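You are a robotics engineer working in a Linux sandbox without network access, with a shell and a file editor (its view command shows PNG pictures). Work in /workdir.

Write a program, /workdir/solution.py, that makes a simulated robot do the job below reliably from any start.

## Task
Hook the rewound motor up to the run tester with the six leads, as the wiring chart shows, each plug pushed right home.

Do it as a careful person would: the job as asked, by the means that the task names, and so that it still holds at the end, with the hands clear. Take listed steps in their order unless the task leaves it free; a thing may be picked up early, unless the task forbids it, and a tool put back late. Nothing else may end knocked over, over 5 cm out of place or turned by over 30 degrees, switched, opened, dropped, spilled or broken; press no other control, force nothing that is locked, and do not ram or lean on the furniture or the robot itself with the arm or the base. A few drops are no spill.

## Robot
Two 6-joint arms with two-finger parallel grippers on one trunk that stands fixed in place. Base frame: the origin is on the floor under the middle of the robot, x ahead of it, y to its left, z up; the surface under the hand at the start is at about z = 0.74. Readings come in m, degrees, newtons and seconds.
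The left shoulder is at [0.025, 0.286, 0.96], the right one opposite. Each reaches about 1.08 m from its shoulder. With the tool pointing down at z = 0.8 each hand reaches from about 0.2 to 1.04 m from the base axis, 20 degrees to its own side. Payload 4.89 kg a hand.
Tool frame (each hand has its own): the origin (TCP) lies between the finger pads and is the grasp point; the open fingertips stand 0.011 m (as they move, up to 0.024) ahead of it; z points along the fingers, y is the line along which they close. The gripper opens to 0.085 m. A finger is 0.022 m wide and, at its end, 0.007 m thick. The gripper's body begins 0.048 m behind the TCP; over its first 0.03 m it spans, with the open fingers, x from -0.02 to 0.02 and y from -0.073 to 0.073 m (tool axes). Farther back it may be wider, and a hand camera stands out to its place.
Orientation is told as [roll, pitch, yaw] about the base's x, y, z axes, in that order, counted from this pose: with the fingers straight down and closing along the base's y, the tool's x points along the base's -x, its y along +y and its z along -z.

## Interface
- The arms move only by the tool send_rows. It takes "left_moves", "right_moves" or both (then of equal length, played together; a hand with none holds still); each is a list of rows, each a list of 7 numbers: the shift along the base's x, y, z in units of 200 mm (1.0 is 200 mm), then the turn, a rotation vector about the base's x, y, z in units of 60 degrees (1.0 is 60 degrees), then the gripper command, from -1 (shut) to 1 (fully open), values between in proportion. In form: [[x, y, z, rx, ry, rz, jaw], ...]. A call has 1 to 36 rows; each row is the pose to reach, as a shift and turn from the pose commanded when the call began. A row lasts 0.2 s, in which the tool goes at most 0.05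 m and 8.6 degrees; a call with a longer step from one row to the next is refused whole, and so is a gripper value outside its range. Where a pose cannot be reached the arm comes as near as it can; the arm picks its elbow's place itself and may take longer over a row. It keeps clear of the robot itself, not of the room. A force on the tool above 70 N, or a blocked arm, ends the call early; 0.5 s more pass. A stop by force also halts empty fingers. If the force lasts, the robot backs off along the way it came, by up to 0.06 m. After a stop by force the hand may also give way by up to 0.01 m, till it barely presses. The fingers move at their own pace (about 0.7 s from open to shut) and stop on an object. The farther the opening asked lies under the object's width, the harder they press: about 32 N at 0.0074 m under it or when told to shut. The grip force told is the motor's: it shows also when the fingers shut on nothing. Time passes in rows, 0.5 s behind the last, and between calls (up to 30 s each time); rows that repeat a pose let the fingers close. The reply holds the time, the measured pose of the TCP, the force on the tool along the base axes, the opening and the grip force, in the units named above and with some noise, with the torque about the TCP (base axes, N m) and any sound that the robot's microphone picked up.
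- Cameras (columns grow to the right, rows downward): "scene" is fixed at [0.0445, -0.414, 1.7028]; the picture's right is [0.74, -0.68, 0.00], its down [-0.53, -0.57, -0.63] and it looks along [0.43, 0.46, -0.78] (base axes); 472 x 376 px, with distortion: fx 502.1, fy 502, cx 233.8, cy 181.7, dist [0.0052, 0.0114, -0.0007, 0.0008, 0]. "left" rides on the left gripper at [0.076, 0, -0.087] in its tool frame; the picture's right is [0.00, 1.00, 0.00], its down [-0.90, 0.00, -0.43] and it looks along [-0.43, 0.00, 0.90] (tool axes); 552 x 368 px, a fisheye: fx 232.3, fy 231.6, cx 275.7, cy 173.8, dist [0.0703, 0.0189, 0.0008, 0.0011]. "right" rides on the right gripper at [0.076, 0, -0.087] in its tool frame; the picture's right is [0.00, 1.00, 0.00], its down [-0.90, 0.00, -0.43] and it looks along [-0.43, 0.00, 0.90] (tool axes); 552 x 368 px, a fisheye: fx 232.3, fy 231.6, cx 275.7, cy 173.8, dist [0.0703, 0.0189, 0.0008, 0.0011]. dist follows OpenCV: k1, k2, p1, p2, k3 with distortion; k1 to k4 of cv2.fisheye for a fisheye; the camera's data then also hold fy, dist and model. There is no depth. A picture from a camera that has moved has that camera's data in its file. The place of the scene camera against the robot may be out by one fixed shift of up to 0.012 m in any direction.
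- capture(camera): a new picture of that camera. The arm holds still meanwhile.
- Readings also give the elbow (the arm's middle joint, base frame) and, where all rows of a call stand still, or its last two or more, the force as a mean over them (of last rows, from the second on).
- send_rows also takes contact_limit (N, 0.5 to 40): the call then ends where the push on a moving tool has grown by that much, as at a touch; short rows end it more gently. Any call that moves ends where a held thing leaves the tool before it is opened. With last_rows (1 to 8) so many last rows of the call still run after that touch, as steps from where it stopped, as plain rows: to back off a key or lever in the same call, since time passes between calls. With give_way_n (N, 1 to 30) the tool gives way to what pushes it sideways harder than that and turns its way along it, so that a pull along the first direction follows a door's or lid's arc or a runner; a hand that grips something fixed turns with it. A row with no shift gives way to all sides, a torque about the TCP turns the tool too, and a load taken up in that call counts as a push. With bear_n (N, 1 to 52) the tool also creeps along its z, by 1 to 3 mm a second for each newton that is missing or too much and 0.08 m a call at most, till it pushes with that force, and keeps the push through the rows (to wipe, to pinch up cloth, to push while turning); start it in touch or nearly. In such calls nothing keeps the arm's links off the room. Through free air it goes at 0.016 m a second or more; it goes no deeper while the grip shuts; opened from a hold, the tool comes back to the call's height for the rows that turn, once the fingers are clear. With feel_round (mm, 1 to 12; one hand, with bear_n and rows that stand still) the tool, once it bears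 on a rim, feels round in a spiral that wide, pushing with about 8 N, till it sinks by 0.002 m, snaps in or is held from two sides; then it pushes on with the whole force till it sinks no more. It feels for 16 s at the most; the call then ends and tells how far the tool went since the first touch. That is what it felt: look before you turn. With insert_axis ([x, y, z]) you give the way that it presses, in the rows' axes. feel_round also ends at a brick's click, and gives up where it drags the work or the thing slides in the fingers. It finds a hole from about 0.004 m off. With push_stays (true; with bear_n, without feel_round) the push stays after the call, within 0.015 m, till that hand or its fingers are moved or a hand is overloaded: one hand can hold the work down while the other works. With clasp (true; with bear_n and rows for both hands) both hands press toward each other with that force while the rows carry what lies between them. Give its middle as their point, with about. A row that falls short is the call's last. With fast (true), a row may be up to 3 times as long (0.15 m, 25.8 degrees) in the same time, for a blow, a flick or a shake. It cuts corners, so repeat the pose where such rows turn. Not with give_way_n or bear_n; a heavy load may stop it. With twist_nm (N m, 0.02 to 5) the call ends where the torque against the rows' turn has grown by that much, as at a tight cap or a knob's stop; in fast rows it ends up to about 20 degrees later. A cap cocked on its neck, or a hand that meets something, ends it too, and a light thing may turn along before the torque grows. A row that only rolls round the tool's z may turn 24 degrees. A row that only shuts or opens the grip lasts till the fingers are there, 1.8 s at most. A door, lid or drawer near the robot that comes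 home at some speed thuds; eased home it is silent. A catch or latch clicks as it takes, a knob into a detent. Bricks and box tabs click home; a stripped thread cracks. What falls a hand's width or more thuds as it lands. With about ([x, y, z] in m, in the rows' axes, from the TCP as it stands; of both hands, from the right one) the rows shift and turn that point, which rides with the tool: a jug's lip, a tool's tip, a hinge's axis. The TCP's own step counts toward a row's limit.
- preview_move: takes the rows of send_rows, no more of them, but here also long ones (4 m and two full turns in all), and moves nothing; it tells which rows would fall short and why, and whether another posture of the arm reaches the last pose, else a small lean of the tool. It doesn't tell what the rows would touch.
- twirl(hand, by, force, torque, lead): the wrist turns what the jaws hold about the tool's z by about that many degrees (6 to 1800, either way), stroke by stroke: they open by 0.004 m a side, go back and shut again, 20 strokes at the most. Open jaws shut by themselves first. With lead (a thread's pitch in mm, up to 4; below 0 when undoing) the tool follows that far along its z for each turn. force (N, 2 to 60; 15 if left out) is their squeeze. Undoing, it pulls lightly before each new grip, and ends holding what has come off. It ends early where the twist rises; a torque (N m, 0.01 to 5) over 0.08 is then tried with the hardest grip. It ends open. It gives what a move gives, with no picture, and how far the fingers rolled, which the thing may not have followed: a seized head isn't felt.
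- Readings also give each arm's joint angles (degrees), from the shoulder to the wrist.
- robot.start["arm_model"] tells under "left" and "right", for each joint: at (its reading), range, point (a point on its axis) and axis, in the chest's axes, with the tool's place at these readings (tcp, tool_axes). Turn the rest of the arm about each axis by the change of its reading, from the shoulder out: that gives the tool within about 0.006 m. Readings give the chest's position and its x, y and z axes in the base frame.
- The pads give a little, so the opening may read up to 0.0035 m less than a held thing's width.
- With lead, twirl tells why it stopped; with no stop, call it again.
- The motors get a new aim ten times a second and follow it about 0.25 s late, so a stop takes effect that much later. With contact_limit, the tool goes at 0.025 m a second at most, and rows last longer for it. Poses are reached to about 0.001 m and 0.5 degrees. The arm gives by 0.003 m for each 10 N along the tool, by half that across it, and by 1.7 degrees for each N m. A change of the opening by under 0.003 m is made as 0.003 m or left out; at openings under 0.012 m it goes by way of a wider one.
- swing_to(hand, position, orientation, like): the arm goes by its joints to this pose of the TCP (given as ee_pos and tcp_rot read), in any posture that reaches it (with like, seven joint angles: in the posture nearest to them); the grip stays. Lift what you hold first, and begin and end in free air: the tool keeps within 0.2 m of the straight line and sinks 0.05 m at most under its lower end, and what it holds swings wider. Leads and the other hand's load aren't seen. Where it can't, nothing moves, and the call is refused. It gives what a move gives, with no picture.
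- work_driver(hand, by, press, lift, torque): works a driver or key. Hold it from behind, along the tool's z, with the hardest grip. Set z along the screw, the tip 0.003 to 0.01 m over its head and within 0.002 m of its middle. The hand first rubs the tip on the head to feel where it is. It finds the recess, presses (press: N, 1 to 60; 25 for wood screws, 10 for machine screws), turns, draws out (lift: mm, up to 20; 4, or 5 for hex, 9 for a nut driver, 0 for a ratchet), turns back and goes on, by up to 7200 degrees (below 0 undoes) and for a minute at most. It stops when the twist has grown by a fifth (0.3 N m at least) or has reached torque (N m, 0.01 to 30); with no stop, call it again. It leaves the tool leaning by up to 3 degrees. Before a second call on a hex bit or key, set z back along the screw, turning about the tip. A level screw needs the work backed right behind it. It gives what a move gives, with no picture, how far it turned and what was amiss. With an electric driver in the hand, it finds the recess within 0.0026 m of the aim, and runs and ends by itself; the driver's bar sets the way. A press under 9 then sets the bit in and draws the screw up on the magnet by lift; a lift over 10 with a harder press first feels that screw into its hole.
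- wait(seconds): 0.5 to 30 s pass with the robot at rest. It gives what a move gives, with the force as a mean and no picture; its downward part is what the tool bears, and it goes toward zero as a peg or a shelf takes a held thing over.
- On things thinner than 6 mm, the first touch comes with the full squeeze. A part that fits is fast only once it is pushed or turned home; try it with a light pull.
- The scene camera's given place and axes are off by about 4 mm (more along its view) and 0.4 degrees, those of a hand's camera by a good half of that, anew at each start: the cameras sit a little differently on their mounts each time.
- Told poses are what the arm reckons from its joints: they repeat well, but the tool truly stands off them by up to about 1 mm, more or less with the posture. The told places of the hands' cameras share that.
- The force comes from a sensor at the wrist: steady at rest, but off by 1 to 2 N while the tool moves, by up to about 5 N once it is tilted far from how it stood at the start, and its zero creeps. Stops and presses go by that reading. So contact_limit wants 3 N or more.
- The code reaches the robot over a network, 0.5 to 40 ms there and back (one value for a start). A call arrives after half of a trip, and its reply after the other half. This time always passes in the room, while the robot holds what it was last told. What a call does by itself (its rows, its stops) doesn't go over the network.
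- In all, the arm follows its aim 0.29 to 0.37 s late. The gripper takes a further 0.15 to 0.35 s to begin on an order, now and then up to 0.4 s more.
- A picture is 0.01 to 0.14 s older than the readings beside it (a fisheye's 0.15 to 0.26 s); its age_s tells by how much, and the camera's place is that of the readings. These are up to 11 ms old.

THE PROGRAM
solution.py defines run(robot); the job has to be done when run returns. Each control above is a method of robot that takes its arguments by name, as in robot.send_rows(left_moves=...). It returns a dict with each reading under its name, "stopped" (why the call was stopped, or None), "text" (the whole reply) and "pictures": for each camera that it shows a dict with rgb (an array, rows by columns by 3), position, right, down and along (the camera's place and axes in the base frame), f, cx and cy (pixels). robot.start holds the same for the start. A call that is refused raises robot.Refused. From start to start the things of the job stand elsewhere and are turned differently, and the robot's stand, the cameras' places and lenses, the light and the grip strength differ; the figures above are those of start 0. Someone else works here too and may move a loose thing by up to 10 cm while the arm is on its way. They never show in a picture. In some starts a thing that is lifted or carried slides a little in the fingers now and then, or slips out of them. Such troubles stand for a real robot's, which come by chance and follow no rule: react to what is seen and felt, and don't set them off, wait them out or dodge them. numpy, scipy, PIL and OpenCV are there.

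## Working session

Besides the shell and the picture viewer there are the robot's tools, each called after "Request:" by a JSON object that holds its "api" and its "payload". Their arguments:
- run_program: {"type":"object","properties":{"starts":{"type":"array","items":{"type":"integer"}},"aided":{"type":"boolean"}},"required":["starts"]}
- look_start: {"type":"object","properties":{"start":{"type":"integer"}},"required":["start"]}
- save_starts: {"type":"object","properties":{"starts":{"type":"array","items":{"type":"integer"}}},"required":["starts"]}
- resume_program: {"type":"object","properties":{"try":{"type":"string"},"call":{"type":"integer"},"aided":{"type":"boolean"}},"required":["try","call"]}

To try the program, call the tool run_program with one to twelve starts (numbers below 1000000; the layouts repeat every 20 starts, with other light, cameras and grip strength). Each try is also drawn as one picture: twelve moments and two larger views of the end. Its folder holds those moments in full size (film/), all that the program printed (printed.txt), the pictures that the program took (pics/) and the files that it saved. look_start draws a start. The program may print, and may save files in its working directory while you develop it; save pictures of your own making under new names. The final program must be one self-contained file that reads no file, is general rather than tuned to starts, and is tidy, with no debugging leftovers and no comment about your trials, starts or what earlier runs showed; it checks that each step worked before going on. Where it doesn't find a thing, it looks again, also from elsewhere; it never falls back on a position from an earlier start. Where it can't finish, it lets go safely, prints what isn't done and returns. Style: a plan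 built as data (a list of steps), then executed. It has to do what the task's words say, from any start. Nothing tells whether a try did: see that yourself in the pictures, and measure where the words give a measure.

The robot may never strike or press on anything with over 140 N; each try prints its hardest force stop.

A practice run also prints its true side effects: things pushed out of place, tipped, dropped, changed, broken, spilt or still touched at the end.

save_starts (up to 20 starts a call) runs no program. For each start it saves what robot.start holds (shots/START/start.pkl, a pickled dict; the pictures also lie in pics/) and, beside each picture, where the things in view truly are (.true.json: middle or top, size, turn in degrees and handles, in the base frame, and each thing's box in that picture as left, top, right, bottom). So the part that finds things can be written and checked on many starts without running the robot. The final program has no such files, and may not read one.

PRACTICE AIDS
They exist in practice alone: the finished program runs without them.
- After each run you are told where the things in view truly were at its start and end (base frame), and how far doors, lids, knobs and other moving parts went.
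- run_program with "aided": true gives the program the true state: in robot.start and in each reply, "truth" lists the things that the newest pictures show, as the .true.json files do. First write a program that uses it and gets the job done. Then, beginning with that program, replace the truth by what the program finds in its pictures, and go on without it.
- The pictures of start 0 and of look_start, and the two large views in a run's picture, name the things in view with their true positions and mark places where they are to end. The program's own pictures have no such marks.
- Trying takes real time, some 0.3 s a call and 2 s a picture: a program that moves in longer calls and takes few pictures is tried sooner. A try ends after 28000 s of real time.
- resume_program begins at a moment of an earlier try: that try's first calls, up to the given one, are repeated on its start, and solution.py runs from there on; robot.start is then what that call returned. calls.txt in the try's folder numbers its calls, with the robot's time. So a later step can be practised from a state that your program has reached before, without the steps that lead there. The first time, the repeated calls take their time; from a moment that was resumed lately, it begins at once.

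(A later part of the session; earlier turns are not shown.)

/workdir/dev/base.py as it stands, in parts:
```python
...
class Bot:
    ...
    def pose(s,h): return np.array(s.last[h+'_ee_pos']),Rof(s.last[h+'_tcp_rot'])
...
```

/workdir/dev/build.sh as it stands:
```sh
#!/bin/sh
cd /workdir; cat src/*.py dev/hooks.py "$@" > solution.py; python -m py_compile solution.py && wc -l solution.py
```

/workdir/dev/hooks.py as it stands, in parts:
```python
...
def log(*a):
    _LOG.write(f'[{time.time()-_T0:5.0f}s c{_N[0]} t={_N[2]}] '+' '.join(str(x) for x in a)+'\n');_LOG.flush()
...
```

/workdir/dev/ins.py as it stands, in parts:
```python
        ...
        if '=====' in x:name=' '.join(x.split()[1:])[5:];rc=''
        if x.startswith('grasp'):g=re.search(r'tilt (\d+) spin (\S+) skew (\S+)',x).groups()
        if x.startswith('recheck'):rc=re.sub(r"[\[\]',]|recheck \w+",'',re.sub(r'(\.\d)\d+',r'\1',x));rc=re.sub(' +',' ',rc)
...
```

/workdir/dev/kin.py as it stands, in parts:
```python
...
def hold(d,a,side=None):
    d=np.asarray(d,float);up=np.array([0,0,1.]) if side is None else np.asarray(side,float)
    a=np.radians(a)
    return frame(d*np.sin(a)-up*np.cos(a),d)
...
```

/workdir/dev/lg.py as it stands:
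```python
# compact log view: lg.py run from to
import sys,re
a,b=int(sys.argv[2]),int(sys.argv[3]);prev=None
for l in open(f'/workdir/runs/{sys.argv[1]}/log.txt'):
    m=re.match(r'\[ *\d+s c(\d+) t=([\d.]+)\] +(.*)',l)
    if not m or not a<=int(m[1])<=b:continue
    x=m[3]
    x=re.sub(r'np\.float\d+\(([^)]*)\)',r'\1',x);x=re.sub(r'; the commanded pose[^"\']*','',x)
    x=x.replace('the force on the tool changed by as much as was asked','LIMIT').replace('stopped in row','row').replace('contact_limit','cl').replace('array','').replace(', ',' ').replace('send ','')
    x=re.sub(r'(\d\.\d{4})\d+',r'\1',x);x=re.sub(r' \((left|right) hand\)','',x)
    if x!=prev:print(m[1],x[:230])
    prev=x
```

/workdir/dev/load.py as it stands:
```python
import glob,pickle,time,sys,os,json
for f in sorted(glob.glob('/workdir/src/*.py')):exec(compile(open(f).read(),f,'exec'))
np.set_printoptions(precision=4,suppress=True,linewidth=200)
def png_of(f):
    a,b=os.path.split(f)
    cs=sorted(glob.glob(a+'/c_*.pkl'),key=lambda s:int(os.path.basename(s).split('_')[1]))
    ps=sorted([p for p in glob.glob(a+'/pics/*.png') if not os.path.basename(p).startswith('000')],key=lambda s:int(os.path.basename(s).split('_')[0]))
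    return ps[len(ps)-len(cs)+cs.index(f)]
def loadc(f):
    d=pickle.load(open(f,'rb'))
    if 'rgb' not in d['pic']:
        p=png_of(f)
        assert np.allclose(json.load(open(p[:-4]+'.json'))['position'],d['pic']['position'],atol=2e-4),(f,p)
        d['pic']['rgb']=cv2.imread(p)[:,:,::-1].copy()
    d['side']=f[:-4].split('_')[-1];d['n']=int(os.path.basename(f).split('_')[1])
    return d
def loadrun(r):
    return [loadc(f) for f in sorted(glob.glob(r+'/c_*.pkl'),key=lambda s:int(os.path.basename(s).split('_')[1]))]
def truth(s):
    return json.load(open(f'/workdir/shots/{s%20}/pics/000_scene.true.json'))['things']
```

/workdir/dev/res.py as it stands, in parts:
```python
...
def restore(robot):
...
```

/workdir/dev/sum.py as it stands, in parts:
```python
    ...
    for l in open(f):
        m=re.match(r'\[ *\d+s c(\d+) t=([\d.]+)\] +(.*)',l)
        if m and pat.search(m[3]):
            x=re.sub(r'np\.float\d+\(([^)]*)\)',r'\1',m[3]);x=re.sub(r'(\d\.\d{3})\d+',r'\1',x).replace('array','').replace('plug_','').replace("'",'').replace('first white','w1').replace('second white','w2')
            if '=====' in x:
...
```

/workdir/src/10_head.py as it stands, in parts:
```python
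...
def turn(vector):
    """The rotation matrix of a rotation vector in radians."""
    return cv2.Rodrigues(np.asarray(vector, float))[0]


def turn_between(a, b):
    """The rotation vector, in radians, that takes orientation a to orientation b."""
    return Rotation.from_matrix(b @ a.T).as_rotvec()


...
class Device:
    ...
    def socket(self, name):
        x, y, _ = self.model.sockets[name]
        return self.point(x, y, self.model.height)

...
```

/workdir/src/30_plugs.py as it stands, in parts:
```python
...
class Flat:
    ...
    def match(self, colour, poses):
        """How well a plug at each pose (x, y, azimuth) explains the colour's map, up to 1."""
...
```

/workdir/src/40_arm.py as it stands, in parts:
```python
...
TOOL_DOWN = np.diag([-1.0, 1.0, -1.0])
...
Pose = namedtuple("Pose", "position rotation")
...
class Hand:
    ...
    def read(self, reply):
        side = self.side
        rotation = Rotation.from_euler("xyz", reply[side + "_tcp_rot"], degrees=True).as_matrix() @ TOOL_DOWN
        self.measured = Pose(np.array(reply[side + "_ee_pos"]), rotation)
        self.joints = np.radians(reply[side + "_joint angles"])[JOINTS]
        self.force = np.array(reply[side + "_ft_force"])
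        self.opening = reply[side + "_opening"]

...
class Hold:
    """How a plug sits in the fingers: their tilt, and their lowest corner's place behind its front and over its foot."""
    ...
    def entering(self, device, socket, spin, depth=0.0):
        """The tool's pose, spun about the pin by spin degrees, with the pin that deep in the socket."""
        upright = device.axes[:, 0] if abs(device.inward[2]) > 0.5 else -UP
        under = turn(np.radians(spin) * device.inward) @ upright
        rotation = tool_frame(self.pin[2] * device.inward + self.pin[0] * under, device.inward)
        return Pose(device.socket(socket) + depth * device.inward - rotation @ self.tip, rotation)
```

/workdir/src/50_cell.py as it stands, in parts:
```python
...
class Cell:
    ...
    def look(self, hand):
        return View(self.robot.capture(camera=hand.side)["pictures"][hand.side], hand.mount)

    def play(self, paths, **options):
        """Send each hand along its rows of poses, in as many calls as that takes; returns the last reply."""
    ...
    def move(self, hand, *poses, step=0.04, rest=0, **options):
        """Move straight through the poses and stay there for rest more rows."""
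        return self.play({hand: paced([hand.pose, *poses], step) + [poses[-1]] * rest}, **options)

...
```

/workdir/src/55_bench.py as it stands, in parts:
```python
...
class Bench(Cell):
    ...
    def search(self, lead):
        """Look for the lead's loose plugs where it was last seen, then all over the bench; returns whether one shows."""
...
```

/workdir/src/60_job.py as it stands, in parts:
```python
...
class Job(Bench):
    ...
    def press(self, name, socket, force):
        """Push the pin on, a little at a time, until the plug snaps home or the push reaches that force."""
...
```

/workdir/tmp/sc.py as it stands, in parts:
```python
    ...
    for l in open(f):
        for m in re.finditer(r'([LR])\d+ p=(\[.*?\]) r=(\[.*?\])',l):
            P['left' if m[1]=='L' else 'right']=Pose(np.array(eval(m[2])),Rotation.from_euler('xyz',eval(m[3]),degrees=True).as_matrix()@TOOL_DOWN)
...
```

```bash
cd /workdir; python dev/lg.py 017_start30 227 238 | cut -c1-260; echo; python dev/lg.py 017_start34 481 502 | cut -c1-260; echo;  python dev/lg.py 017_start37 246 274 | cut -c1-260
```

```text
227 R1 p=[0.7645 0.202 0.9755] r=[-0.3 -34.7 -4.0] F=[0.9 -2.3 1.3] o=0.0119  
228 R5 p=[0.7642 0.2019 0.9454] r=[0.3 -34.9 -4.4] F=[0.5 -2.5 1.8] o=0.0119  
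229 cap right
230 R2 p=[0.7627 0.2001 0.9352] r=[1.5 -36.2 -3.8] F=[0.2 -2.3 1.6] o=0.0116 {'bear_n': 10 'feel_round': 5} ['the right tool went since the first touch: [-0.0013 -0.0017 -0.0061]' 'row 2: it sank and bears again or is held from two si
230 tip [-0.5 -0.8 -4.9] -0.2
231 R1 p=[0.7625 0.2002 0.9351] r=[1.5 -36.4 -3.9] F=[0.6 -2.0 7.8] o=0.0116  
231 tip [-0.6 -0.8 -4.9] 6.0
232 R1 p=[0.7624 0.2002 0.935] r=[1.6 -36.7 -4.0] F=[0.6 -2.7 11.9] o=0.0116  
232 tip [-0.4 -0.7 -4.9] 10.1
233 R1 p=[0.7623 0.2003 0.935] r=[1.6 -36.9 -4.0] F=[0.4 -3.1 15.1] o=0.0116  
233 tip [-0.4 -0.7 -4.8] 13.3
234 R1 p=[0.7623 0.2003 0.9349] r=[1.7 -36.9 -4.0] F=[-1.6 -3.2 16.6] o=0.0116  
234 tip [-0.4 -0.6 -4.9] 14.8
235 R1 p=[0.7623 0.2004 0.9349] r=[1.7 -36.9 -4.0] F=[1.1 -2.5 2.1] o=0.0116  
236 cap right
237 R6 p=[0.7627 0.2001 0.9649] r=[1.7 -36.9 -4.1] F=[0.9 -2.1 0.8] o=0.0116  
237 SETBACK ('green',) the plug did not go home 
238 cap scene

481 cap right
481 recheck ['T2'] 1 [ 0.1089 -0.6785  0.0316]
482 R5 p=[0.4787 -0.2484 0.8006] r=[-61.7 10.0 169.8] F=[-0.9 -0.8 -4.5] o=0.012  
483 cap right
484 R2 p=[0.4925 -0.2461 0.8028] r=[-61.8 9.5 171.6] F=[-2.9 -0.4 -2.7] o=0.012 {'bear_n': 10 'feel_round': 5} ['the right tool went since the first touch: [0.0117 0.0019 0.0029]' 'row 2: it sank and bears again or is held from two si
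484 tip [8.6 2.  1.2] 1.9
485 R1 p=[0.4929 -0.2461 0.8027] r=[-61.8 9.3 171.9] F=[-13.3 -4.2 -0.5] o=0.012  
485 tip [8.9 2.1 1. ] 12.8
486 R1 p=[0.4932 -0.2459 0.8028] r=[-61.5 9.1 171.9] F=[-14.9 -5.9 -2.9] o=0.012  
486 tip [9.1 2.2 0.9] 14.6
487 R1 p=[0.4933 -0.246 0.8027] r=[-61.6 9.2 172.0] F=[-1.7 0.0 -2.4] o=0.012  
488 R1 p=[0.4934 -0.2454 0.8027] r=[-61.2 9.0 172.1] F=[-1.0 -1.0 -4.5] o=0.0185  
489 R5 p=[0.4631 -0.2483 0.802] r=[-61.2 9.0 172.1] F=[-0.6 -0.4 -4.2] o=0.0185  
490 R1 p=[0.4627 -0.2482 0.8019] r=[-61.2 9.0 172.1] F=[-1.9 -2.8 -3.5] o=0.0036  
491 R1 p=[0.4626 -0.2477 0.802] r=[-61.2 9.1 172.1] F=[-0.6 -0.9 -4.1] o=0.0179  
492 R2 p=[0.4661 -0.247 0.8014] r=[-61.2 9.1 172.1] F=[-1.0 -0.9 -4.2] o=0.0179  
493 R1 p=[0.4651 -0.2478 0.8019] r=[-61.4 8.5 172.1] F=[-5.7 -2.6 -3.7] o=0.0039  
494 R1 p=[0.4667 -0.2476 0.8019] r=[-61.4 9.0 171.9] F=[-0.7 -0.7 -4.4] o=0.0179  
495 R2 p=[0.47 -0.2469 0.8013] r=[-61.4 9.1 171.9] F=[-1.3 -0.7 -4.2] o=0.0179  
496 R1 p=[0.4709 -0.2463 0.8019] r=[-61.4 9.1 171.9] F=[-1.4 -0.3 -4.4] o=0.0112  
497 R1 p=[0.471 -0.2467 0.8014] r=[-61.4 9.1 171.9] F=[-1.0 -0.4 -4.3] o=0.0179  
498 R4 p=[0.4936 -0.2456 0.803] r=[-61.4 9.1 172.0] F=[-0.7 -0.6 -4.3] o=0.0179  
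499 R1 p=[0.4935 -0.2459 0.8028] r=[-61.3 9.2 171.9] F=[2.2 -1.0 -4.5] o=0.012  
500 cap right
501 R6 p=[0.4637 -0.25 0.8026] r=[-61.4 9.2 172.0] F=[-0.4 -0.8 -4.1] o=0.012  
501 SETBACK ('second white',) the plug did not go home 
502 cap scene

246 R3 p=[0.565 0.15 0.975] r=[-0.3 -35.2 -21.6] F=[0.8 0.7 0.2] o=0.0119  
247 R5 p=[0.5657 0.15 0.9458] r=[0.5 -35.2 -22.1] F=[1.1 0.9 0.5] o=0.0119  
248 cap right
249 R2 p=[0.5603 0.1463 0.9255] r=[-0.1 -34.3 -21.8] F=[0.1 1.1 0.5] o=0.0116 {'bear_n': 10 'feel_round': 5} ['the right tool went since the first touch: [-0.0057 -0.0036 -0.0165]' 'row 2: it sank and bears again or is held from two s
249 tip [ -5.6  -4.4 -15.1] 0.0
250 R1 p=[0.5599 0.1466 0.9252] r=[0.0 -34.4 -21.8] F=[-0.2 0.5 4.5] o=0.0116  
250 tip [ -6.   -4.1 -15.4] 4.0
251 R1 p=[0.5596 0.147 0.9248] r=[0.1 -34.4 -21.8] F=[-2.7 0.0 11.2] o=0.0116  
251 tip [ -6.3  -3.6 -15.8] 10.7
252 R1 p=[0.5596 0.1472 0.9239] r=[0.2 -34.4 -21.9] F=[-3.0 -0.6 13.7] o=0.0116  
252 tip [ -6.3  -3.4 -16.7] 13.2
253 R1 p=[0.5594 0.1474 0.9234] r=[0.2 -34.4 -21.9] F=[-2.9 -0.8 15.3] o=0.0116  
253 tip [ -6.5  -3.2 -17.2] 14.8
254 R1 p=[0.5596 0.1477 0.9235] r=[0.1 -34.4 -21.9] F=[0.4 1.0 0.5] o=0.0116  
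255 R1 p=[0.5595 0.1476 0.9235] r=[0.2 -34.4 -21.9] F=[1.0 0.9 0.1] o=0.0175  
256 R4 p=[0.5723 0.142 0.9463] r=[0.2 -34.4 -21.9] F=[0.9 1.1 0.0] o=0.0175  
257 R1 p=[0.5723 0.1421 0.9463] r=[0.2 -34.4 -21.9] F=[1.0 1.0 -0.1] o=0.0  
258 R1 p=[0.5723 0.1421 0.9463] r=[0.2 -34.4 -21.9] F=[1.2 1.0 0.0] o=0.0182  
259 R2 p=[0.5724 0.1423 0.9423] r=[0.2 -34.4 -21.9] F=[1.3 0.8 0.1] o=0.0182  
260 R1 p=[0.5724 0.1424 0.9423] r=[0.2 -34.4 -21.9] F=[0.7 0.8 0.3] o=0.0  
261 R1 p=[0.5724 0.1424 0.9423] r=[0.2 -34.4 -21.9] F=[1.1 0.8 0.4] o=0.0182  
262 R2 p=[0.5723 0.1421 0.9383] r=[0.2 -34.4 -21.9] F=[0.7 1.3 -0.1] o=0.0182  
263 R1 p=[0.5722 0.1421 0.9383] r=[0.2 -34.4 -21.9] F=[0.8 1.0 -0.1] o=0.0  
264 R1 p=[0.5722 0.1421 0.9383] r=[0.2 -34.4 -21.9] F=[0.6 1.1 -0.1] o=0.0182  
265 R4 p=[0.5598 0.1476 0.9236] r=[0.2 -34.4 -21.9] F=[1.6 0.5 0.2] o=0.0182  
266 R1 p=[0.5597 0.1477 0.9252] r=[0.3 -34.5 -22.0] F=[0.4 1.2 2.8] o=0.0  
267 cap right
268 R6 p=[0.5593 0.1478 0.9359] r=[0.2 -34.4 -21.9] F=[1.2 1.0 -0.2] o=0.0  ['row 3: the held thing left the tool']
268 SETBACK ('yellow',) the plug did not go home 
269 cap scene
270 R1 p=[0.5593 0.1478 0.9359] r=[0.2 -34.4 -21.9] F=[1.1 1.2 -0.2] o=0.0208  
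271 R5 p=[0.5596 0.1479 0.9958] r=[0.2 -34.4 -21.9] F=[0.8 0.5 -0.8] o=0.0208  
271 ===== plug_motor yellow
272 R21 p=[0.3426 -0.6183 1.2425] r=[0.1 0.0 0.0] F=[0.6 0.6 0.2] o=0.0208  
273 L22 p=[0.556 0.1126 1.041] r=[0.0 11.9 -150.0] F=[0.2 1.0 0.8] o=0.0208  
274 cap left
274 check motor ['W' 'EARTH' 'P1' 'P2'] 4 [ 0.3041 -0.0309  0.0769]
```

```bash
cd /workdir; cat dev/pm.py; python dev/pm.py 4 2.2 crop=176,100,376,260 017_start24:355,373 017_start30:65,88,229,236 017_start34:483,500 017_start37:248,267 017_start40:379,381
```

```text
# montage of program pictures: pm.py cols scale [crop=x0,y0,x1,y1] run:n,n,n ...
exec(open('/workdir/dev/load.py').read())
cols=int(sys.argv[1]);sc=float(sys.argv[2]);ims=[];crop=None
for a in sys.argv[3:]:
    if a.startswith('crop='):crop=[int(v) for v in a[5:].split(',')];continue
    r,ns=a.split(':')
    for n in ns.split(','):
        f=glob.glob(f'/workdir/runs/{r}/c_{int(n):03d}_*.pkl')[0];im=loadc(f)['pic']['rgb'][:,:,::-1]
        c=np.zeros((376,552,3),np.uint8);c[:im.shape[0],:im.shape[1]]=im
        if crop:c=c[crop[1]:crop[3],crop[0]:crop[2]]
        c=cv2.resize(c,None,fx=sc,fy=sc,interpolation=cv2.INTER_CUBIC)
        cv2.putText(c,r[4:].replace('start','s')+' c'+n,(5,16),0,.5,(255,0,255),2);ims.append(c)
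while len(ims)%cols: ims.append(ims[0]*0)
cv2.imwrite('/workdir/tmp/m.png',np.vstack([np.hstack(ims[i:i+cols]) for i in range(0,len(ims),cols)]))
```

View /workdir/tmp/m.png

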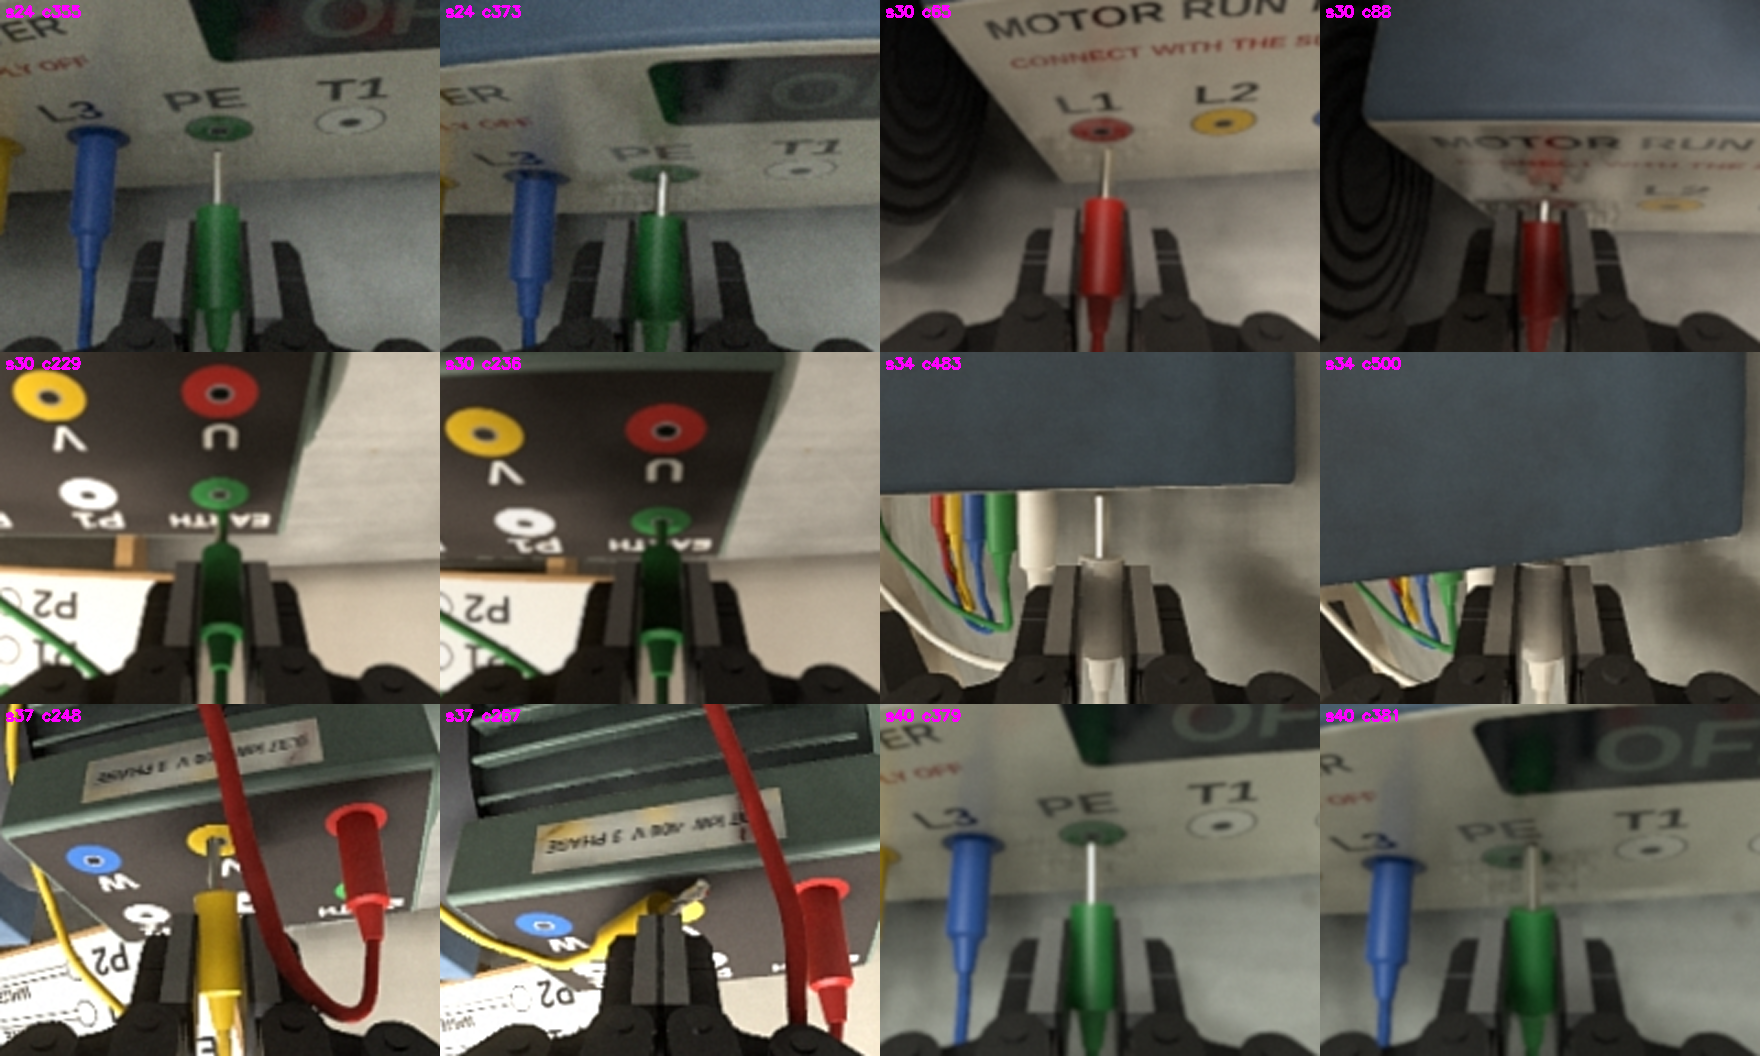

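```bash
cd /workdir; cat dev/load.py; cat > tmp/jam.py <<'E'
exec(open('/workdir/dev/load.py').read())
import re
rows=[]
for f in sorted(glob.glob('/workdir/runs/01[57]*/log.txt')):
    L=[]
    for l in open(f):
        m=re.match(r'\[ *\d+s c(\d+) t=([\d.]+)\] +(.*)',l)
        if m:L.append((int(m[1]),float(m[2]),re.sub(r'np\.float\d+\(([^)]*)\)',r'\1',m[3])))
    def P(x):
        g=lambda k:np.array(eval(re.search(k+r'=(\[.*?\])',x)[1]))
        return g(' p'),Rotation.from_euler('xyz',g(' r'),degrees=True).as_matrix()@TOOL_DOWN,g(' F')
    for i,(c,t,x) in enumerate(L):
        if '=====' in x:name=' '.join(x.split()[1:])[5:]
        if x.startswith('grasp'):tilt=int(re.search(r'tilt (\d+)',x)[1])
        if 'feel_round' in x:
            prev=[y for y in L[:i] if y[2].startswith('send R')][-1]
            p0,R0,F0=P(prev[2]);p1,R1,F1=P(x);h=Hold(tilt,.02)
            B=np.column_stack([R0@h.pin,R0[:,1],R0@h.under])
            rv=np.degrees(turn_between(R0,R1))@B
            tip=((p1+R1@h.tip)-(p0+R0@h.tip))@B*1000-(5,0,0)
            s=''
            seq=[]
            for y in L[i+1:i+60]:
                if '=====' in y[2] or 'cap' in y[2][:4]:break
                if y[2].startswith('send R1 '):
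                    p,R,F=P(y[2]);f=(F0-F)@B
                    if 'snap' in y[2]:seq.append('SNAP');break
                    if f[0]>12:seq.append('%.0f(%.0f,%.0f)'%tuple(f))
            if 'snap' in x:seq=['feelsnap']
            rows.append(f"{f.__class__ and ''}{name[:9]:9s} t{tilt} {t-prev[1]:3.0f}s rot {rv.round(1)} tip {tip.round(1)} {' '.join(seq[:7])}")
            rows[-1]=rows[-1]
            print(c,rows[-1][:150]) if ('SNAP' not in rows[-1] and 'feelsnap' not in rows[-1]) or len(seq)>3 or '-a' in sys.argv else 0
E
python tmp/jam.py
```

```text
import glob,pickle,time,sys,os,json
for f in sorted(glob.glob('/workdir/src/*.py')):exec(compile(open(f).read(),f,'exec'))
np.set_printoptions(precision=4,suppress=True,linewidth=200)
def png_of(f):
    a,b=os.path.split(f)
    cs=sorted(glob.glob(a+'/c_*.pkl'),key=lambda s:int(os.path.basename(s).split('_')[1]))
    ps=sorted([p for p in glob.glob(a+'/pics/*.png') if not os.path.basename(p).startswith('000')],key=lambda s:int(os.path.basename(s).split('_')[0]))
    return ps[len(ps)-len(cs)+cs.index(f)]
def loadc(f):
    d=pickle.load(open(f,'rb'))
    if 'rgb' not in d['pic']:
        p=png_of(f)
        assert np.allclose(json.load(open(p[:-4]+'.json'))['position'],d['pic']['position'],atol=2e-4),(f,p)
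        d['pic']['rgb']=cv2.imread(p)[:,:,::-1].copy()
    d['side']=f[:-4].split('_')[-1];d['n']=int(os.path.basename(f).split('_')[1])
    return d
def loadrun(r):
    return [loadc(f) for f in sorted(glob.glob(r+'/c_*.pkl'),key=lambda s:int(os.path.basename(s).split('_')[1]))]
def truth(s):
    return json.load(open(f'/workdir/shots/{s%20}/pics/000_scene.true.json'))['things']
63 tester re t45   6s rot [-0.1 -1.7 -0.4] tip [10.2 -1.9  0.9] 13(-1,4) 18(-1,5) 20(-1,3) 22(-1,5) SNAP
226 motor yel t55   4s rot [-0.3 -0.9  0.3] tip [11.5  0.2 -0.2] 13(2,0) 14(2,0) 18(2,0) SNAP
273 tester bl t45   6s rot [-0.1 -1.9 -0.1] tip [10.4 -1.7  0.6] 13(-1,2) 13(-0,3) 13(-0,2) 13(-1,2) SNAP
348 tester gr t45  18s rot [-0.  -0.2  0.3] tip [5.5 3.6 4.5] 
423 motor gre t55   4s rot [ 0.1 -0.8  0.3] tip [12.4  0.7 -0.4] 12(1,1) 13(1,1) 15(1,1) 14(1,1) SNAP
475 tester fi t45  13s rot [0. 0. 0.] tip [74.4 -9.   2.3] 
515 tester fi t55  13s rot [0. 0. 0.] tip [ 73.4 -15.3   1.4] 
580 tester fi t55  13s rot [0. 0. 0.] tip [ 72.6 -14.9   2.3] 
620 tester fi t55  13s rot [0. 0. 0.] tip [ 74.4 -15.3   1.3] 
704 motor sec t55  18s rot [-1.4 -1.1  1.5] tip [13.2  0.6  1.6] 14(-4,-4) 18(-1,0) 23(-1,-0) SNAP
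103 motor red t55   5s rot [ 0.5 -1.9 -0. ] tip [ 8.6 -0.3  0.5] 13(2,-1) 14(3,-1) 17(1,-1) 22(-0,-1) 27(-1,-3) SNAP
150 tester ye t55   5s rot [ 0.5 -1.2 -0.1] tip [11.7  0.   0.8] 15(-0,0) 18(1,0) 19(1,-0) SNAP
283 motor blu t55   4s rot [ 0.1 -1.4 -0.2] tip [8.8 0.1 0.7] 13(3,2) 14(4,3) 13(2,1) 19(2,1) SNAP
523 tester se t45   4s rot [-0.2 -1.3  0.1] tip [12.4  0.3  0.8] 13(-1,2) 17(-2,3) 20(-1,4) SNAP
67 tester re t45   4s rot [ 0.3 -0.6 -0.4] tip [ 7.7 -1.4  0.7] 17(1,2) 12(-0,2) 20(-1,3) 24(1,3) SNAP
211 motor blu t55   4s rot [ 0.2 -1.2  0.7] tip [10.6  0.3  0.8] 13(1,1) 15(2,1) 13(1,0) SNAP
335 tester se t35  18s rot [-0.6 -0.2 -0.2] tip [ 1.7 -0.8  4.7] 
419 motor sec t55   4s rot [-0.8 -1.5  0.7] tip [10.4  0.8  0.3] 14(1,1) 16(1,1) 15(-0,0) SNAP
108 motor red t55   4s rot [-0.  -0.6  0.5] tip [11.6  0.5 -0.1] 12(2,1) 14(2,2) 16(1,0) SNAP
153 tester ye t45   5s rot [ 0.6 -1.3 -0.5] tip [ 8.7 -0.3  0.7] 15(-1,2) 18(-1,3) 24(-2,5) SNAP
196 motor yel t55   4s rot [ 0.2 -1.3  0.2] tip [ 9.7  0.1 -0.3] 14(1,2) 13(1,2) 18(2,2) SNAP
278 motor blu t55   4s rot [-0.1 -1.7 -0.1] tip [8.3 0.4 0.1] 13(2,0) 15(2,2) 12(1,0) 18(-0,-1) SNAP
552 motor sec t55   6s rot [-0.1 -0.3  0.2] tip [ 9.4 -0.1 -1.3] 13(1,0) 16(2,1) 15(0,-0) 20(-0,1) SNAP
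143 tester ye t21   6s rot [-0.4 -2.   0. ] tip [ 8.7  0.4 -1.8] 15(-2,3) 13(1,3) 21(-1,5) 30(-1,6) 34(-1,8) SNAP
190 motor yel t55   5s rot [-0.  -1.4  0.3] tip [ 9.  -0.3  0.3] 13(2,1) 15(1,2) 16(1,0) 20(1,0) 25(1,-0) SNAP
282 motor blu t55   4s rot [ 0.1 -1.1  0.1] tip [7.2 0.2 0.3] 13(2,0) 15(2,1) 16(1,1) 21(1,0) 25(1,-2) 28(2,-5) 30(4,-6)
356 tester gr t45  14s rot [-1.8 -0.8  0.3] tip [ 7.8 -1.   0.2] 17(1,2) 20(-2,3) 29(-2,4) 37(-0,4) 38(-2,4) 47(-3,4)
412 tester gr t55   6s rot [-0.4 -0.1  1. ] tip [ 9.4 -0.1 -0.9] 14(-3,2) 18(0,1) 23(-2,1) 29(-3,1) 36(-5,2) SNAP
458 motor gre t55   4s rot [ 0.7 -0.6 -0.4] tip [ 8.7 -0.3  0.3] 12(1,1) 15(1,1) 15(1,1) 17(1,1) SNAP
656 motor sec t55   7s rot [ 0.1 -2.2  0.1] tip [ 9.8 -0.3  0.3] 12(2,1) 14(2,1) 14(1,1) 19(1,1) SNAP
66 tester re t45   8s rot [-1.1 -1.8  1.1] tip [ 6.2 -0.9  1. ] 16(-1,3) 20(-3,3) 26(-1,3) 30(-0,3) 28(-0,6) 37(-1,7) 37(1,7)
230 motor gre t55  10s rot [-1.3 -1.3  1. ] tip [ 4.8 -0.7 -0.3] 13(1,0) 15(1,2)
271 motor gre t55  16s rot [-2.9 -0.4 -0.1] tip [7.2 1.  1.8] 13(5,2) 13(4,1) 15(5,2) 15(1,-0) 20(2,-0) 24(2,-1) SNAP
363 motor fir t55   4s rot [ 0.  -1.7 -0.2] tip [ 6.2 -0.1  0.6] 14(2,2) 14(1,1) 19(-1,-0) SNAP
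432 tester se t45   6s rot [ 0.1 -1.3 -0.2] tip [ 7.8  0.7 -2.5] 18(-0,-0) 13(-1,0) 15(-0,-0) SNAP
61 tester re t45   4s rot [ 0.2 -1.6 -0.8] tip [ 8.  -1.8  1.7] 15(-1,3) 21(-2,3) 24(-0,4) 30(-0,4) SNAP
105 motor red t55  10s rot [ 0.3 -2.2  0.5] tip [10.1 -0.1 -0.6] 12(1,1) 14(1,2) 16(1,2) SNAP
221 tester bl t45   5s rot [-0.3 -0.9 -0.6] tip [ 6.2 -0.7  1.1] 18(-0,5) 18(-1,1) 21(0,3) SNAP
388 tester fi t21   5s rot [-0.4 -2.7 -0. ] tip [10.1  0.1  1. ] 14(-3,3) 18(-1,7) 29(-2,12) 32(-4,13) SNAP
437 motor fir t55   4s rot [-0.2 -0.9  0.3] tip [ 8.9  0.5 -0.1] 14(2,1) 15(2,0) 20(2,0) 24(1,-0) SNAP
484 tester se t21   6s rot [ 0.2 -1.8 -0.5] tip [ 8.3 -2.5  0.2] 13(3,3) 15(-0,3)
249 motor yel t55  14s rot [ 0.   0.9 -0.5] tip [15.5 -6.  -4.5] 13(3,3) 15(3,3)
839 motor gre t55   4s rot [ 0.1 -1.  -0.2] tip [10.1  0.1 -0.1] 13(2,1) 15(3,1) 15(0,-0) 20(0,-0) SNAP
930 motor fir t55   9s rot [ 1.1 -1.7  0.7] tip [11.  -0.9  0.5] 13(-0,1) 13(1,-0) 13(-0,1) SNAP
991 tester se t45   5s rot [-0.7 -2.9  0.3] tip [10.2  0.8  1.5] 16(0,1) 16(-1,-0) 19(-2,2) SNAP
1034 motor sec t55   4s rot [-0.  -1.5  0.9] tip [5.9 0.8 0.7] 14(3,2) 12(2,1) 16(1,1) 22(1,1) 24(0,0) 30(3,2) 33(3,2)
68 tester re t28   6s rot [-0.4 -2.4  0.5] tip [ 5.9 -1.3  0.5] 13(-3,1) 17(-3,0) 16(-2,3) 25(-2,6) 29(-0,8) 34(1,8) 37(2,10)
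290 motor blu t55   8s rot [-0.3 -0.9  1. ] tip [12.5  0.1 -0.1] 14(-2,-0) 14(1,-0) 18(2,-0) SNAP
381 motor gre t55   3s rot [-0.4 -0.5  0.3] tip [9.2 0.7 0.4] 13(1,2) 14(1,2) 13(-0,1) SNAP
496 motor fir t55   7s rot [ 0.2 -1.6 -0.2] tip [ 8.2  0.1 -0.4] 13(1,1) 14(1,1) 15(1,1) 20(2,1) 26(2,2) 29(2,2) SNAP
609 motor sec t55   4s rot [ 0.  -1.5  0.4] tip [11.9  0.5  0.9] 13(1,2) 13(1,2) 15(0,4) SNAP
107 motor red t55   3s rot [ 0.1 -1.8 -0. ] tip [ 9.4 -0.4 -0.4] 13(2,1) 15(2,2) 12(2,0) 17(3,0) SNAP
244 motor yel t55   4s rot [ 0.1 -1.6  0.2] tip [11.9 -0.1 -0.4] 12(2,1) 14(3,0) 14(3,-1) 15(2,-0) SNAP
291 tester bl t45   5s rot [-0.4 -3.1  0.4] tip [11.2 -0.6  1.5] 13(-0,2) 15(-1,2) 19(-2,3) 24(-1,2) SNAP
334 motor blu t55   8s rot [ 1.1 -0.3  1.2] tip [ 9.6 -0.6 -0.8] 13(2,0) 13(-1,1) 16(2,-1) 13(2,0) 18(2,-0) SNAP
380 tester gr t45  18s rot [-0.7 -0.7 -0.1] tip [2.9 4.5 2.8] 
139 tester ye t45   6s rot [-0.3 -2.7 -0.2] tip [8.1 0.4 1.1] 14(-2,2) 16(-0,1) 24(-0,3) SNAP
182 motor yel t55   4s rot [ 0.1 -1.7  0.3] tip [ 7.1 -0.5  0.7] 15(2,2) 13(1,0) 17(1,-0) SNAP
266 motor blu t55   5s rot [ 0.9 -1.3 -1.1] tip [ 7.1 -0.7 -0.1] 13(2,1) 15(3,4) 13(1,1) 18(1,1) 24(0,0) SNAP
389 tester gr t45   6s rot [ 0.2 -1.5  0. ] tip [ 8.4  0.5 -1. ] 16(-0,4) 19(1,1) 24(1,1) SNAP
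433 motor gre t55   4s rot [-0.  -1.4  0.6] tip [ 6.9  0.9 -0.1] 13(2,1) 15(2,1) 15(1,1) 20(1,1) SNAP
531 tester fi t45   5s rot [-1.2 -1.6  0.6] tip [8.4 1.2 0.6] 15(-0,3) 18(0,3) 25(-2,3) 27(-2,6) SNAP
67 tester re t45   4s rot [ 0.5 -0.9 -0.5] tip [ 6.5 -1.4  0.7] 18(-0,3) 13(-1,4) 19(-2,6) SNAP
110 motor red t55   4s rot [ 0.1 -2.   0.4] tip [10.7  0.3  0.9] 13(2,1) 14(2,0) 17(-0,1) 19(0,-1) SNAP
274 motor blu t55   3s rot [ 0.1 -1.4 -0.1] tip [9.1 0.7 0.9] 13(3,0) 13(3,0) 15(3,0) 13(2,0) 18(2,1) 25(1,3) SNAP
589 motor sec t55   4s rot [-0.5 -1.   0.2] tip [10.   1.1  0.4] 15(2,1) 17(2,1) 22(3,2) 25(3,4) 31(4,5) 36(5,6) 40(5,5)
```

```bash
cd /workdir; python dev/pm.py 10 3 crop=246,135,306,255 017_start40:358,371,377,379,381,399,417,419,448,462 017_start37:234,248,267,578,593,161,175,824,838,915 017_start24:334,353,355,373,391,411,122,142,216,240
```

```text
(no output)
```

View /workdir/tmp/m.png

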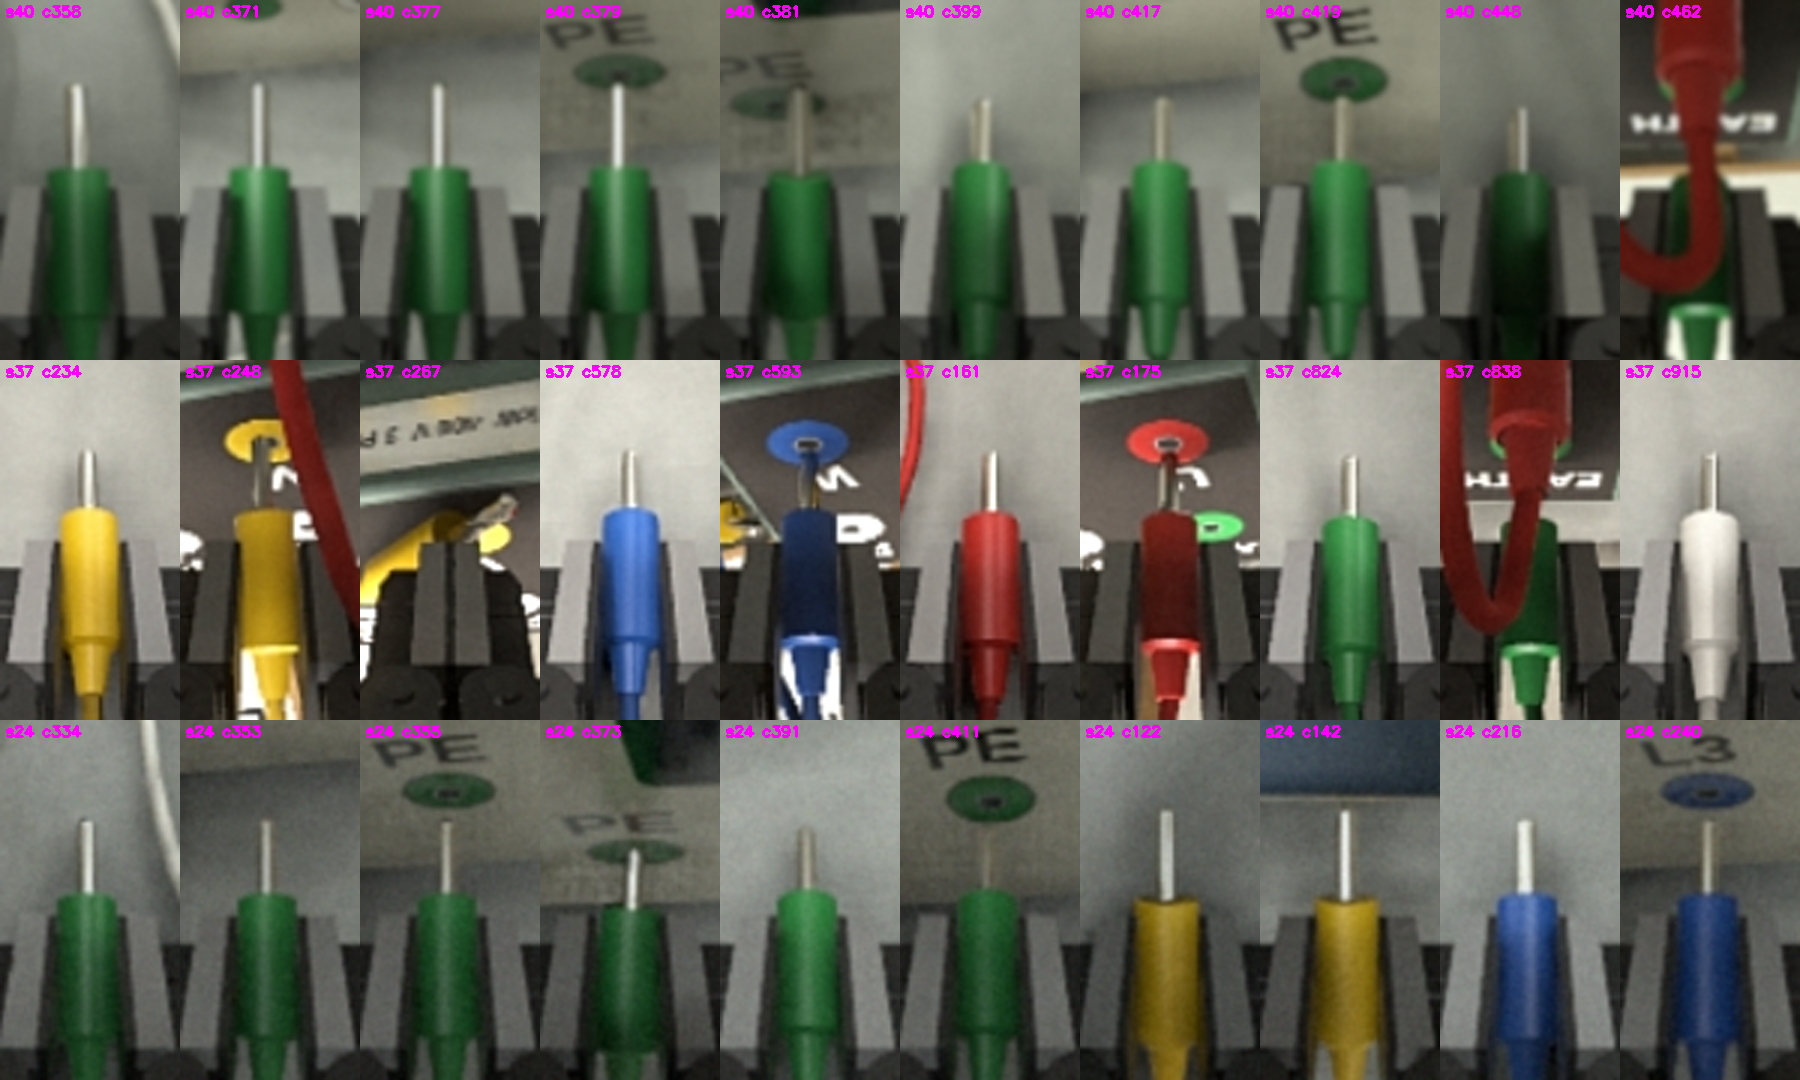

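```bash
cd /workdir; cat dev/res.py; cat dev/ed.py; cat tmp/n.py; cat tmp/all.sh; cat tmp/sim.py; grep -n "feel_round" runs/017_start30/log.txt | head -2 | cut -c1-700; sed -n 60,68p runs/017_start30/calls.txt | cut -c1-200
```

```text
# res.py run call : writes tmp/state.py with restore(robot) -> Job in the state of the last picture up to that call
import sys,glob,pickle,os,numpy as np
r,n=sys.argv[1],int(sys.argv[2])
fs=[f for f in glob.glob(f'/workdir/runs/{r}/c_*.pkl') if int(os.path.basename(f).split('_')[1])<=n]
f=max(fs,key=lambda s:int(os.path.basename(s).split('_')[1]));st=pickle.load(open(f,'rb'))['state']
def L(x):
    if isinstance(x,np.ndarray):return x.tolist()
    if isinstance(x,np.generic):return x.item()
    if isinstance(x,dict):return {k:L(v) for k,v in x.items()}
    if isinstance(x,(list,tuple)):return type(x)(L(v) for v in x)
    return x
open('/workdir/tmp/state.py','w').write(f'''
def restore(robot):
    st={L(st)!r}
    _N[0]={n}
    j=Job(Spy(robot))
    for s,m in st['mounts'].items():j.hands[s].mount=np.array(m)
    j.devices={{n:Device(n,*p) for n,p in st['devices'].items()}}
    for k in st['plugged']:j.plugged.add(tuple(k))
    for s,h in st['holds'].items():
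        j.hands[s].hold=Hold(h[0],h[1]);j.hands[s].hold.tip=np.array(h[2]);j.hands[s].set_opening(0)
    j.loose={{k:[Plug(p[0],np.array(p[1]),*p[2:]) for p in v] for k,v in st['loose'].items()}}
    return j
''')
print(f)
def edit(p,*pairs):
    p='/workdir/'+p;s=open(p).read()
    for a,b in pairs:
        assert s.count(a)==1,(p,a,s.count(a))
        s=s.replace(a,b)
    open(p,'w').write(s)
def between(p,a,b,new):
    p='/workdir/'+p;s=open(p).read();i=s.index(a);j=s.index(b,i) if b else len(s)
    open(p,'w').write(s[:i]+new+s[j:])
NSTEPS=13
cd /workdir; a=${1:-0}; n=${2:-10}; (python tmp/sim.py $(seq $a $((a+n-1))) > tmp/o1.txt 2>&1 &  python tmp/sim.py $(seq $((a+n)) $((a+2*n-1))) > tmp/o2.txt 2>&1; wait); cat tmp/o1.txt tmp/o2.txt | sed "s/'_clearest', 'clearest'//; s/there is no clear way/NCW/; s/array//g; s/ sim [0-9]* s, cpu [0-9]* s//; s/'second white'/w2/g; s/'first white'/w1/g; s/'//g" | awk '/^[0-9]/{printf "%s ",$0;next}{print "\n"$0}'
# offline kinematic dry run of the plan
exec(open('/workdir/dev/load.py').read())
L=pickle.load(open('/workdir/tmp/lay.pkl','rb'))
VERB=os.environ.get('V');OUT=[]
def log(*a):
    if VERB or a[0]=='SETBACK':OUT.append(' '.join(str(x) for x in a))
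class Refused(Exception):pass
class Fake:
    Refused=Refused
    def __init__(s,n):
        s.start=pickle.load(open(f'/workdir/shots/{n%20}/start.pkl','rb'));s.t=0
        s.h={k:Hand(s,k) for k in('left','right')};s.o={k:.085 for k in s.h};s.job=None;s.mingap=(9,'')
    def capture(s,**k):pass
    def send_rows(s,**k):
        n=0
        for sd,h in s.h.items():
            rows=k.get(sd+'_moves')
            if not rows:continue
            n=len(rows);p0=h.pose;last=np.zeros(6)
            for r in rows:
                r=np.array(r);d=r[:6]-last;last=r[:6]
                if np.linalg.norm(d[:3])*.2>.05 or np.linalg.norm(d[3:])*60>11:OUT.append(f'LONG ROW {s.step} {d}')
                h.pose=Pose(p0.position+r[:3]*.2,turn(np.radians(r[3:6]*60))@p0.rotation)
                q=h.arm.inverse(h.pose,h.joints)
                if q is None:OUT.append(f'UNREACH {sd} {s.step} {sys._getframe(2).f_code.co_name} {sys._getframe(3).f_code.co_name} {h.pose.position} {np.degrees(h.joints).round()}');break
                h.joints=q
            s.o[sd]=max((r[6]+1)/2*.085,.011)
        s.t+=n*.2+.5
        r={'stopped':None,'text':''}
        for sd,h in s.h.items():
            r[sd+'_ee_pos']=h.pose.position;r[sd+'_tcp_rot']=Rotation.from_matrix(h.pose.rotation@TOOL_DOWN).as_euler('xyz',degrees=True)
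            a=np.zeros(7);a[JOINTS]=np.degrees(h.joints);r[sd+'_joint angles']=a;r[sd+'_ft_force']=[0,0,0];r[sd+'_opening']=s.o[sd]
        return r
class F:
    def clutter(s,*a):return 0,0
def locate_device(*a):return None
class Dry(Job):
    def look(s,h):pass
    def survey(s):
        s.devices={n:Device(n,*p) for n,p in L[s.n%20][0].items()};s.loose={k:[Plug(*p) for p in v] for k,v in L[s.n%20][1].items()}
        if s.n>=20:s.mix()
        for h in s.hands.values():h.set_opening(NARROW);s.park(h)
    def mix(s):
        g=np.random.default_rng(s.n);mid=lambda i:np.mean([L[i][0][n][:2] for n in MODELS],axis=0)
        m=np.r_[mid(g.integers(20))[0],mid(g.integers(20))[1]]+g.uniform(-.015,.015,2)
        for n in MODELS:
            i=g.integers(20);p=np.array(L[i][0][n]);p[:2]+=m-mid(i);p[2]+=g.uniform(-3,3);s.devices[n]=Device(n,*p)
        for k in LEADS:
            i=g.integers(20);s.loose[k]=[Plug(p[0],p[1]+np.r_[m-mid(i),0],p[2]+g.uniform(-8,8),p[3]) for p in L[i][1][k]]
        global AZ
        AZ=g.uniform(-25,25)
    def inspect(s,hand,point,az):
        pose=s.vantage(hand,point,az)
        if pose is None:raise Setback('no vantage')
        s.park(s.other(hand));s.travel({hand:pose},height=pose.position[2]);return F()
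    def note_plugs(s,lead,flat):
        s.loose[lead]=[p._replace(azimuth=p.azimuth+(AZ if p.score==.76 and p.azimuth==-90 else 0)) for p in s.loose[lead]];return s.loose[lead]
    def bring_out(s,lead):OUT.append('bring '+lead);return Job.bring_out(s,lead)
    def correct(s,*a):return True
    def tow(s,lead):OUT.append("TOW "+lead);raise Setback("tow")
    def free_discs(s,*a):return []
    def lower(s,h,pose):s.move(h,pose);return 0
    def drive_home(s,*a):pass
    def start_pin(s,name,socket,spin):
        s.snapped=True
        h=s.worker;s.move(h,h.hold.entering(s.devices[name],socket,spin,PIN+.008));s.regrip(h.hold.from_behind());s.move(h,shifted(h.pose,-.008*s.devices[name].inward));s.robot.t+=18;return True
exec(open("/workdir/tmp/sim_diag.py").read())
AZ=float(os.environ.get('AZ',0))
if __name__=='__main__':
  for n in [int(a) for a in sys.argv[1:]] or range(20):
    t0=time.time();r=Fake(n);j=Dry(r);j.n=n;OUT.clear()
    for st in PLAN:
        r.step=(st.action,st.arguments)
        try:getattr(j,st.action)(*st.arguments)
        except Setback as e:
            OUT.append(f'SETBACK {r.step} {e} in {[f.name for f in __import__("traceback").extract_tb(e.__traceback__)][1:]}');j.recover()
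            if st.arguments:j.plugged.add((st.action[5:],getattr(LEADS[st.arguments[0]],st.action[5:])))
    print(n,'sim %.0f s, cpu %.0f s'%(r.t,time.time()-t0),[o[6:] for o in OUT if o.startswith('bring')],*['\n   '+o[:200] for o in [o for o in OUT if not o.startswith('bring')][:int(os.environ.get('N',6))]])
79:[  246s c66 t=121.3]   send R2 p=[0.695, -0.0069, 0.8102] r=[-12.1, 42.2, 172.5] F=[-1.2, -1.4, 1.3] o=0.0119 {'bear_n': 10, 'feel_round': 5} ['the right tool went since the first touch: [0.0075, 0.0019, 0.0011]', 'stopped in row 2 (right hand): it sank and bears again, or is held from two sides; the commanded pose is now the measured one']
406:[  591s c186 t=266.4]   send R2 p=[0.7089, -0.1086, 0.8125] r=[-13.0, 42.6, 168.3] F=[0.0, -2.2, 1.1] o=0.0119 {'bear_n': 10, 'feel_round': 5} ['the right tool went since the first touch: [0.0121, -0.0004, 0.0036]', 'stopped in row 2 (right hand): it sank and bears again, or is held from two sides; the commanded pose is now the measured one']
60 106.7 s send_rows
61 109.0 s send_rows
62 110.4 s send_rows
63 110.5 s capture
64 113.0 s send_rows
65 113.1 s capture
66 121.3 s send_rows
67 122.2 s send_rows
68 123.0 s send_rows
```

```bash
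cd /workdir; python dev/res.py 017_start30 65; cat > dev/e12.py <<'E'
def rep(j,name,socket,tag):
    h=j.worker;d=j.devices[name]
    print(tag,((h.tip()-d.socket(socket))@d.axes*1000).round(1),(h.force-h.idle).round(0),'SNAP' if j.snapped else '',round(h.opening*1000,1),_N[2])
def about(h,pose,rv):
    tip=pose.position+pose.rotation@h.hold.tip;R=turn(rv)@pose.rotation
    return Pose(tip-R@h.hold.tip,R)
E
cat > tmp/x.py <<'E'
def run(robot):
    j=restore(robot);h=j.worker;name,socket='tester','L1';d=j.devices[name];R=lambda t:rep(j,name,socket,t)
    R('start')
    j.play({h:[h.pose]*2},bear_n=10,feel_round=5,insert_axis=d.inward.tolist());R('feel')
    j.press(name,socket,15);R('press');j.look(h)
    p=h.pose
    j.play({h:[about(h,p,np.radians(a)*d.inward) for a in (4,8,4,0,-4,-8,-4,0)]},bear_n=14,insert_axis=d.inward.tolist());R('twist');j.look(h)
    if not j.snapped:
        p=h.pose;u,v=d.face_axes
        j.play({h:[about(h,p,np.radians(3)*(np.cos(a)*u+np.sin(a)*v)) for a in np.linspace(0,4*np.pi,16)]+[p]},bear_n=14,insert_axis=d.inward.tolist());R('cone');j.look(h)
    if not j.snapped:
        j.move(h,h.hold.entering(d,socket,10,-.005),step=.004,rest=2);R('out');j.look(h)
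        j.play({h:[h.pose]*2},bear_n=10,feel_round=2,insert_axis=d.inward.tolist());R('feel2')
        j.press(name,socket,15);R('press');j.look(h)
E
sh dev/build.sh tmp/state.py dev/e12.py tmp/x.py
```

```text
/workdir/runs/017_start30/c_065_right.pkl
1639 solution.py
```

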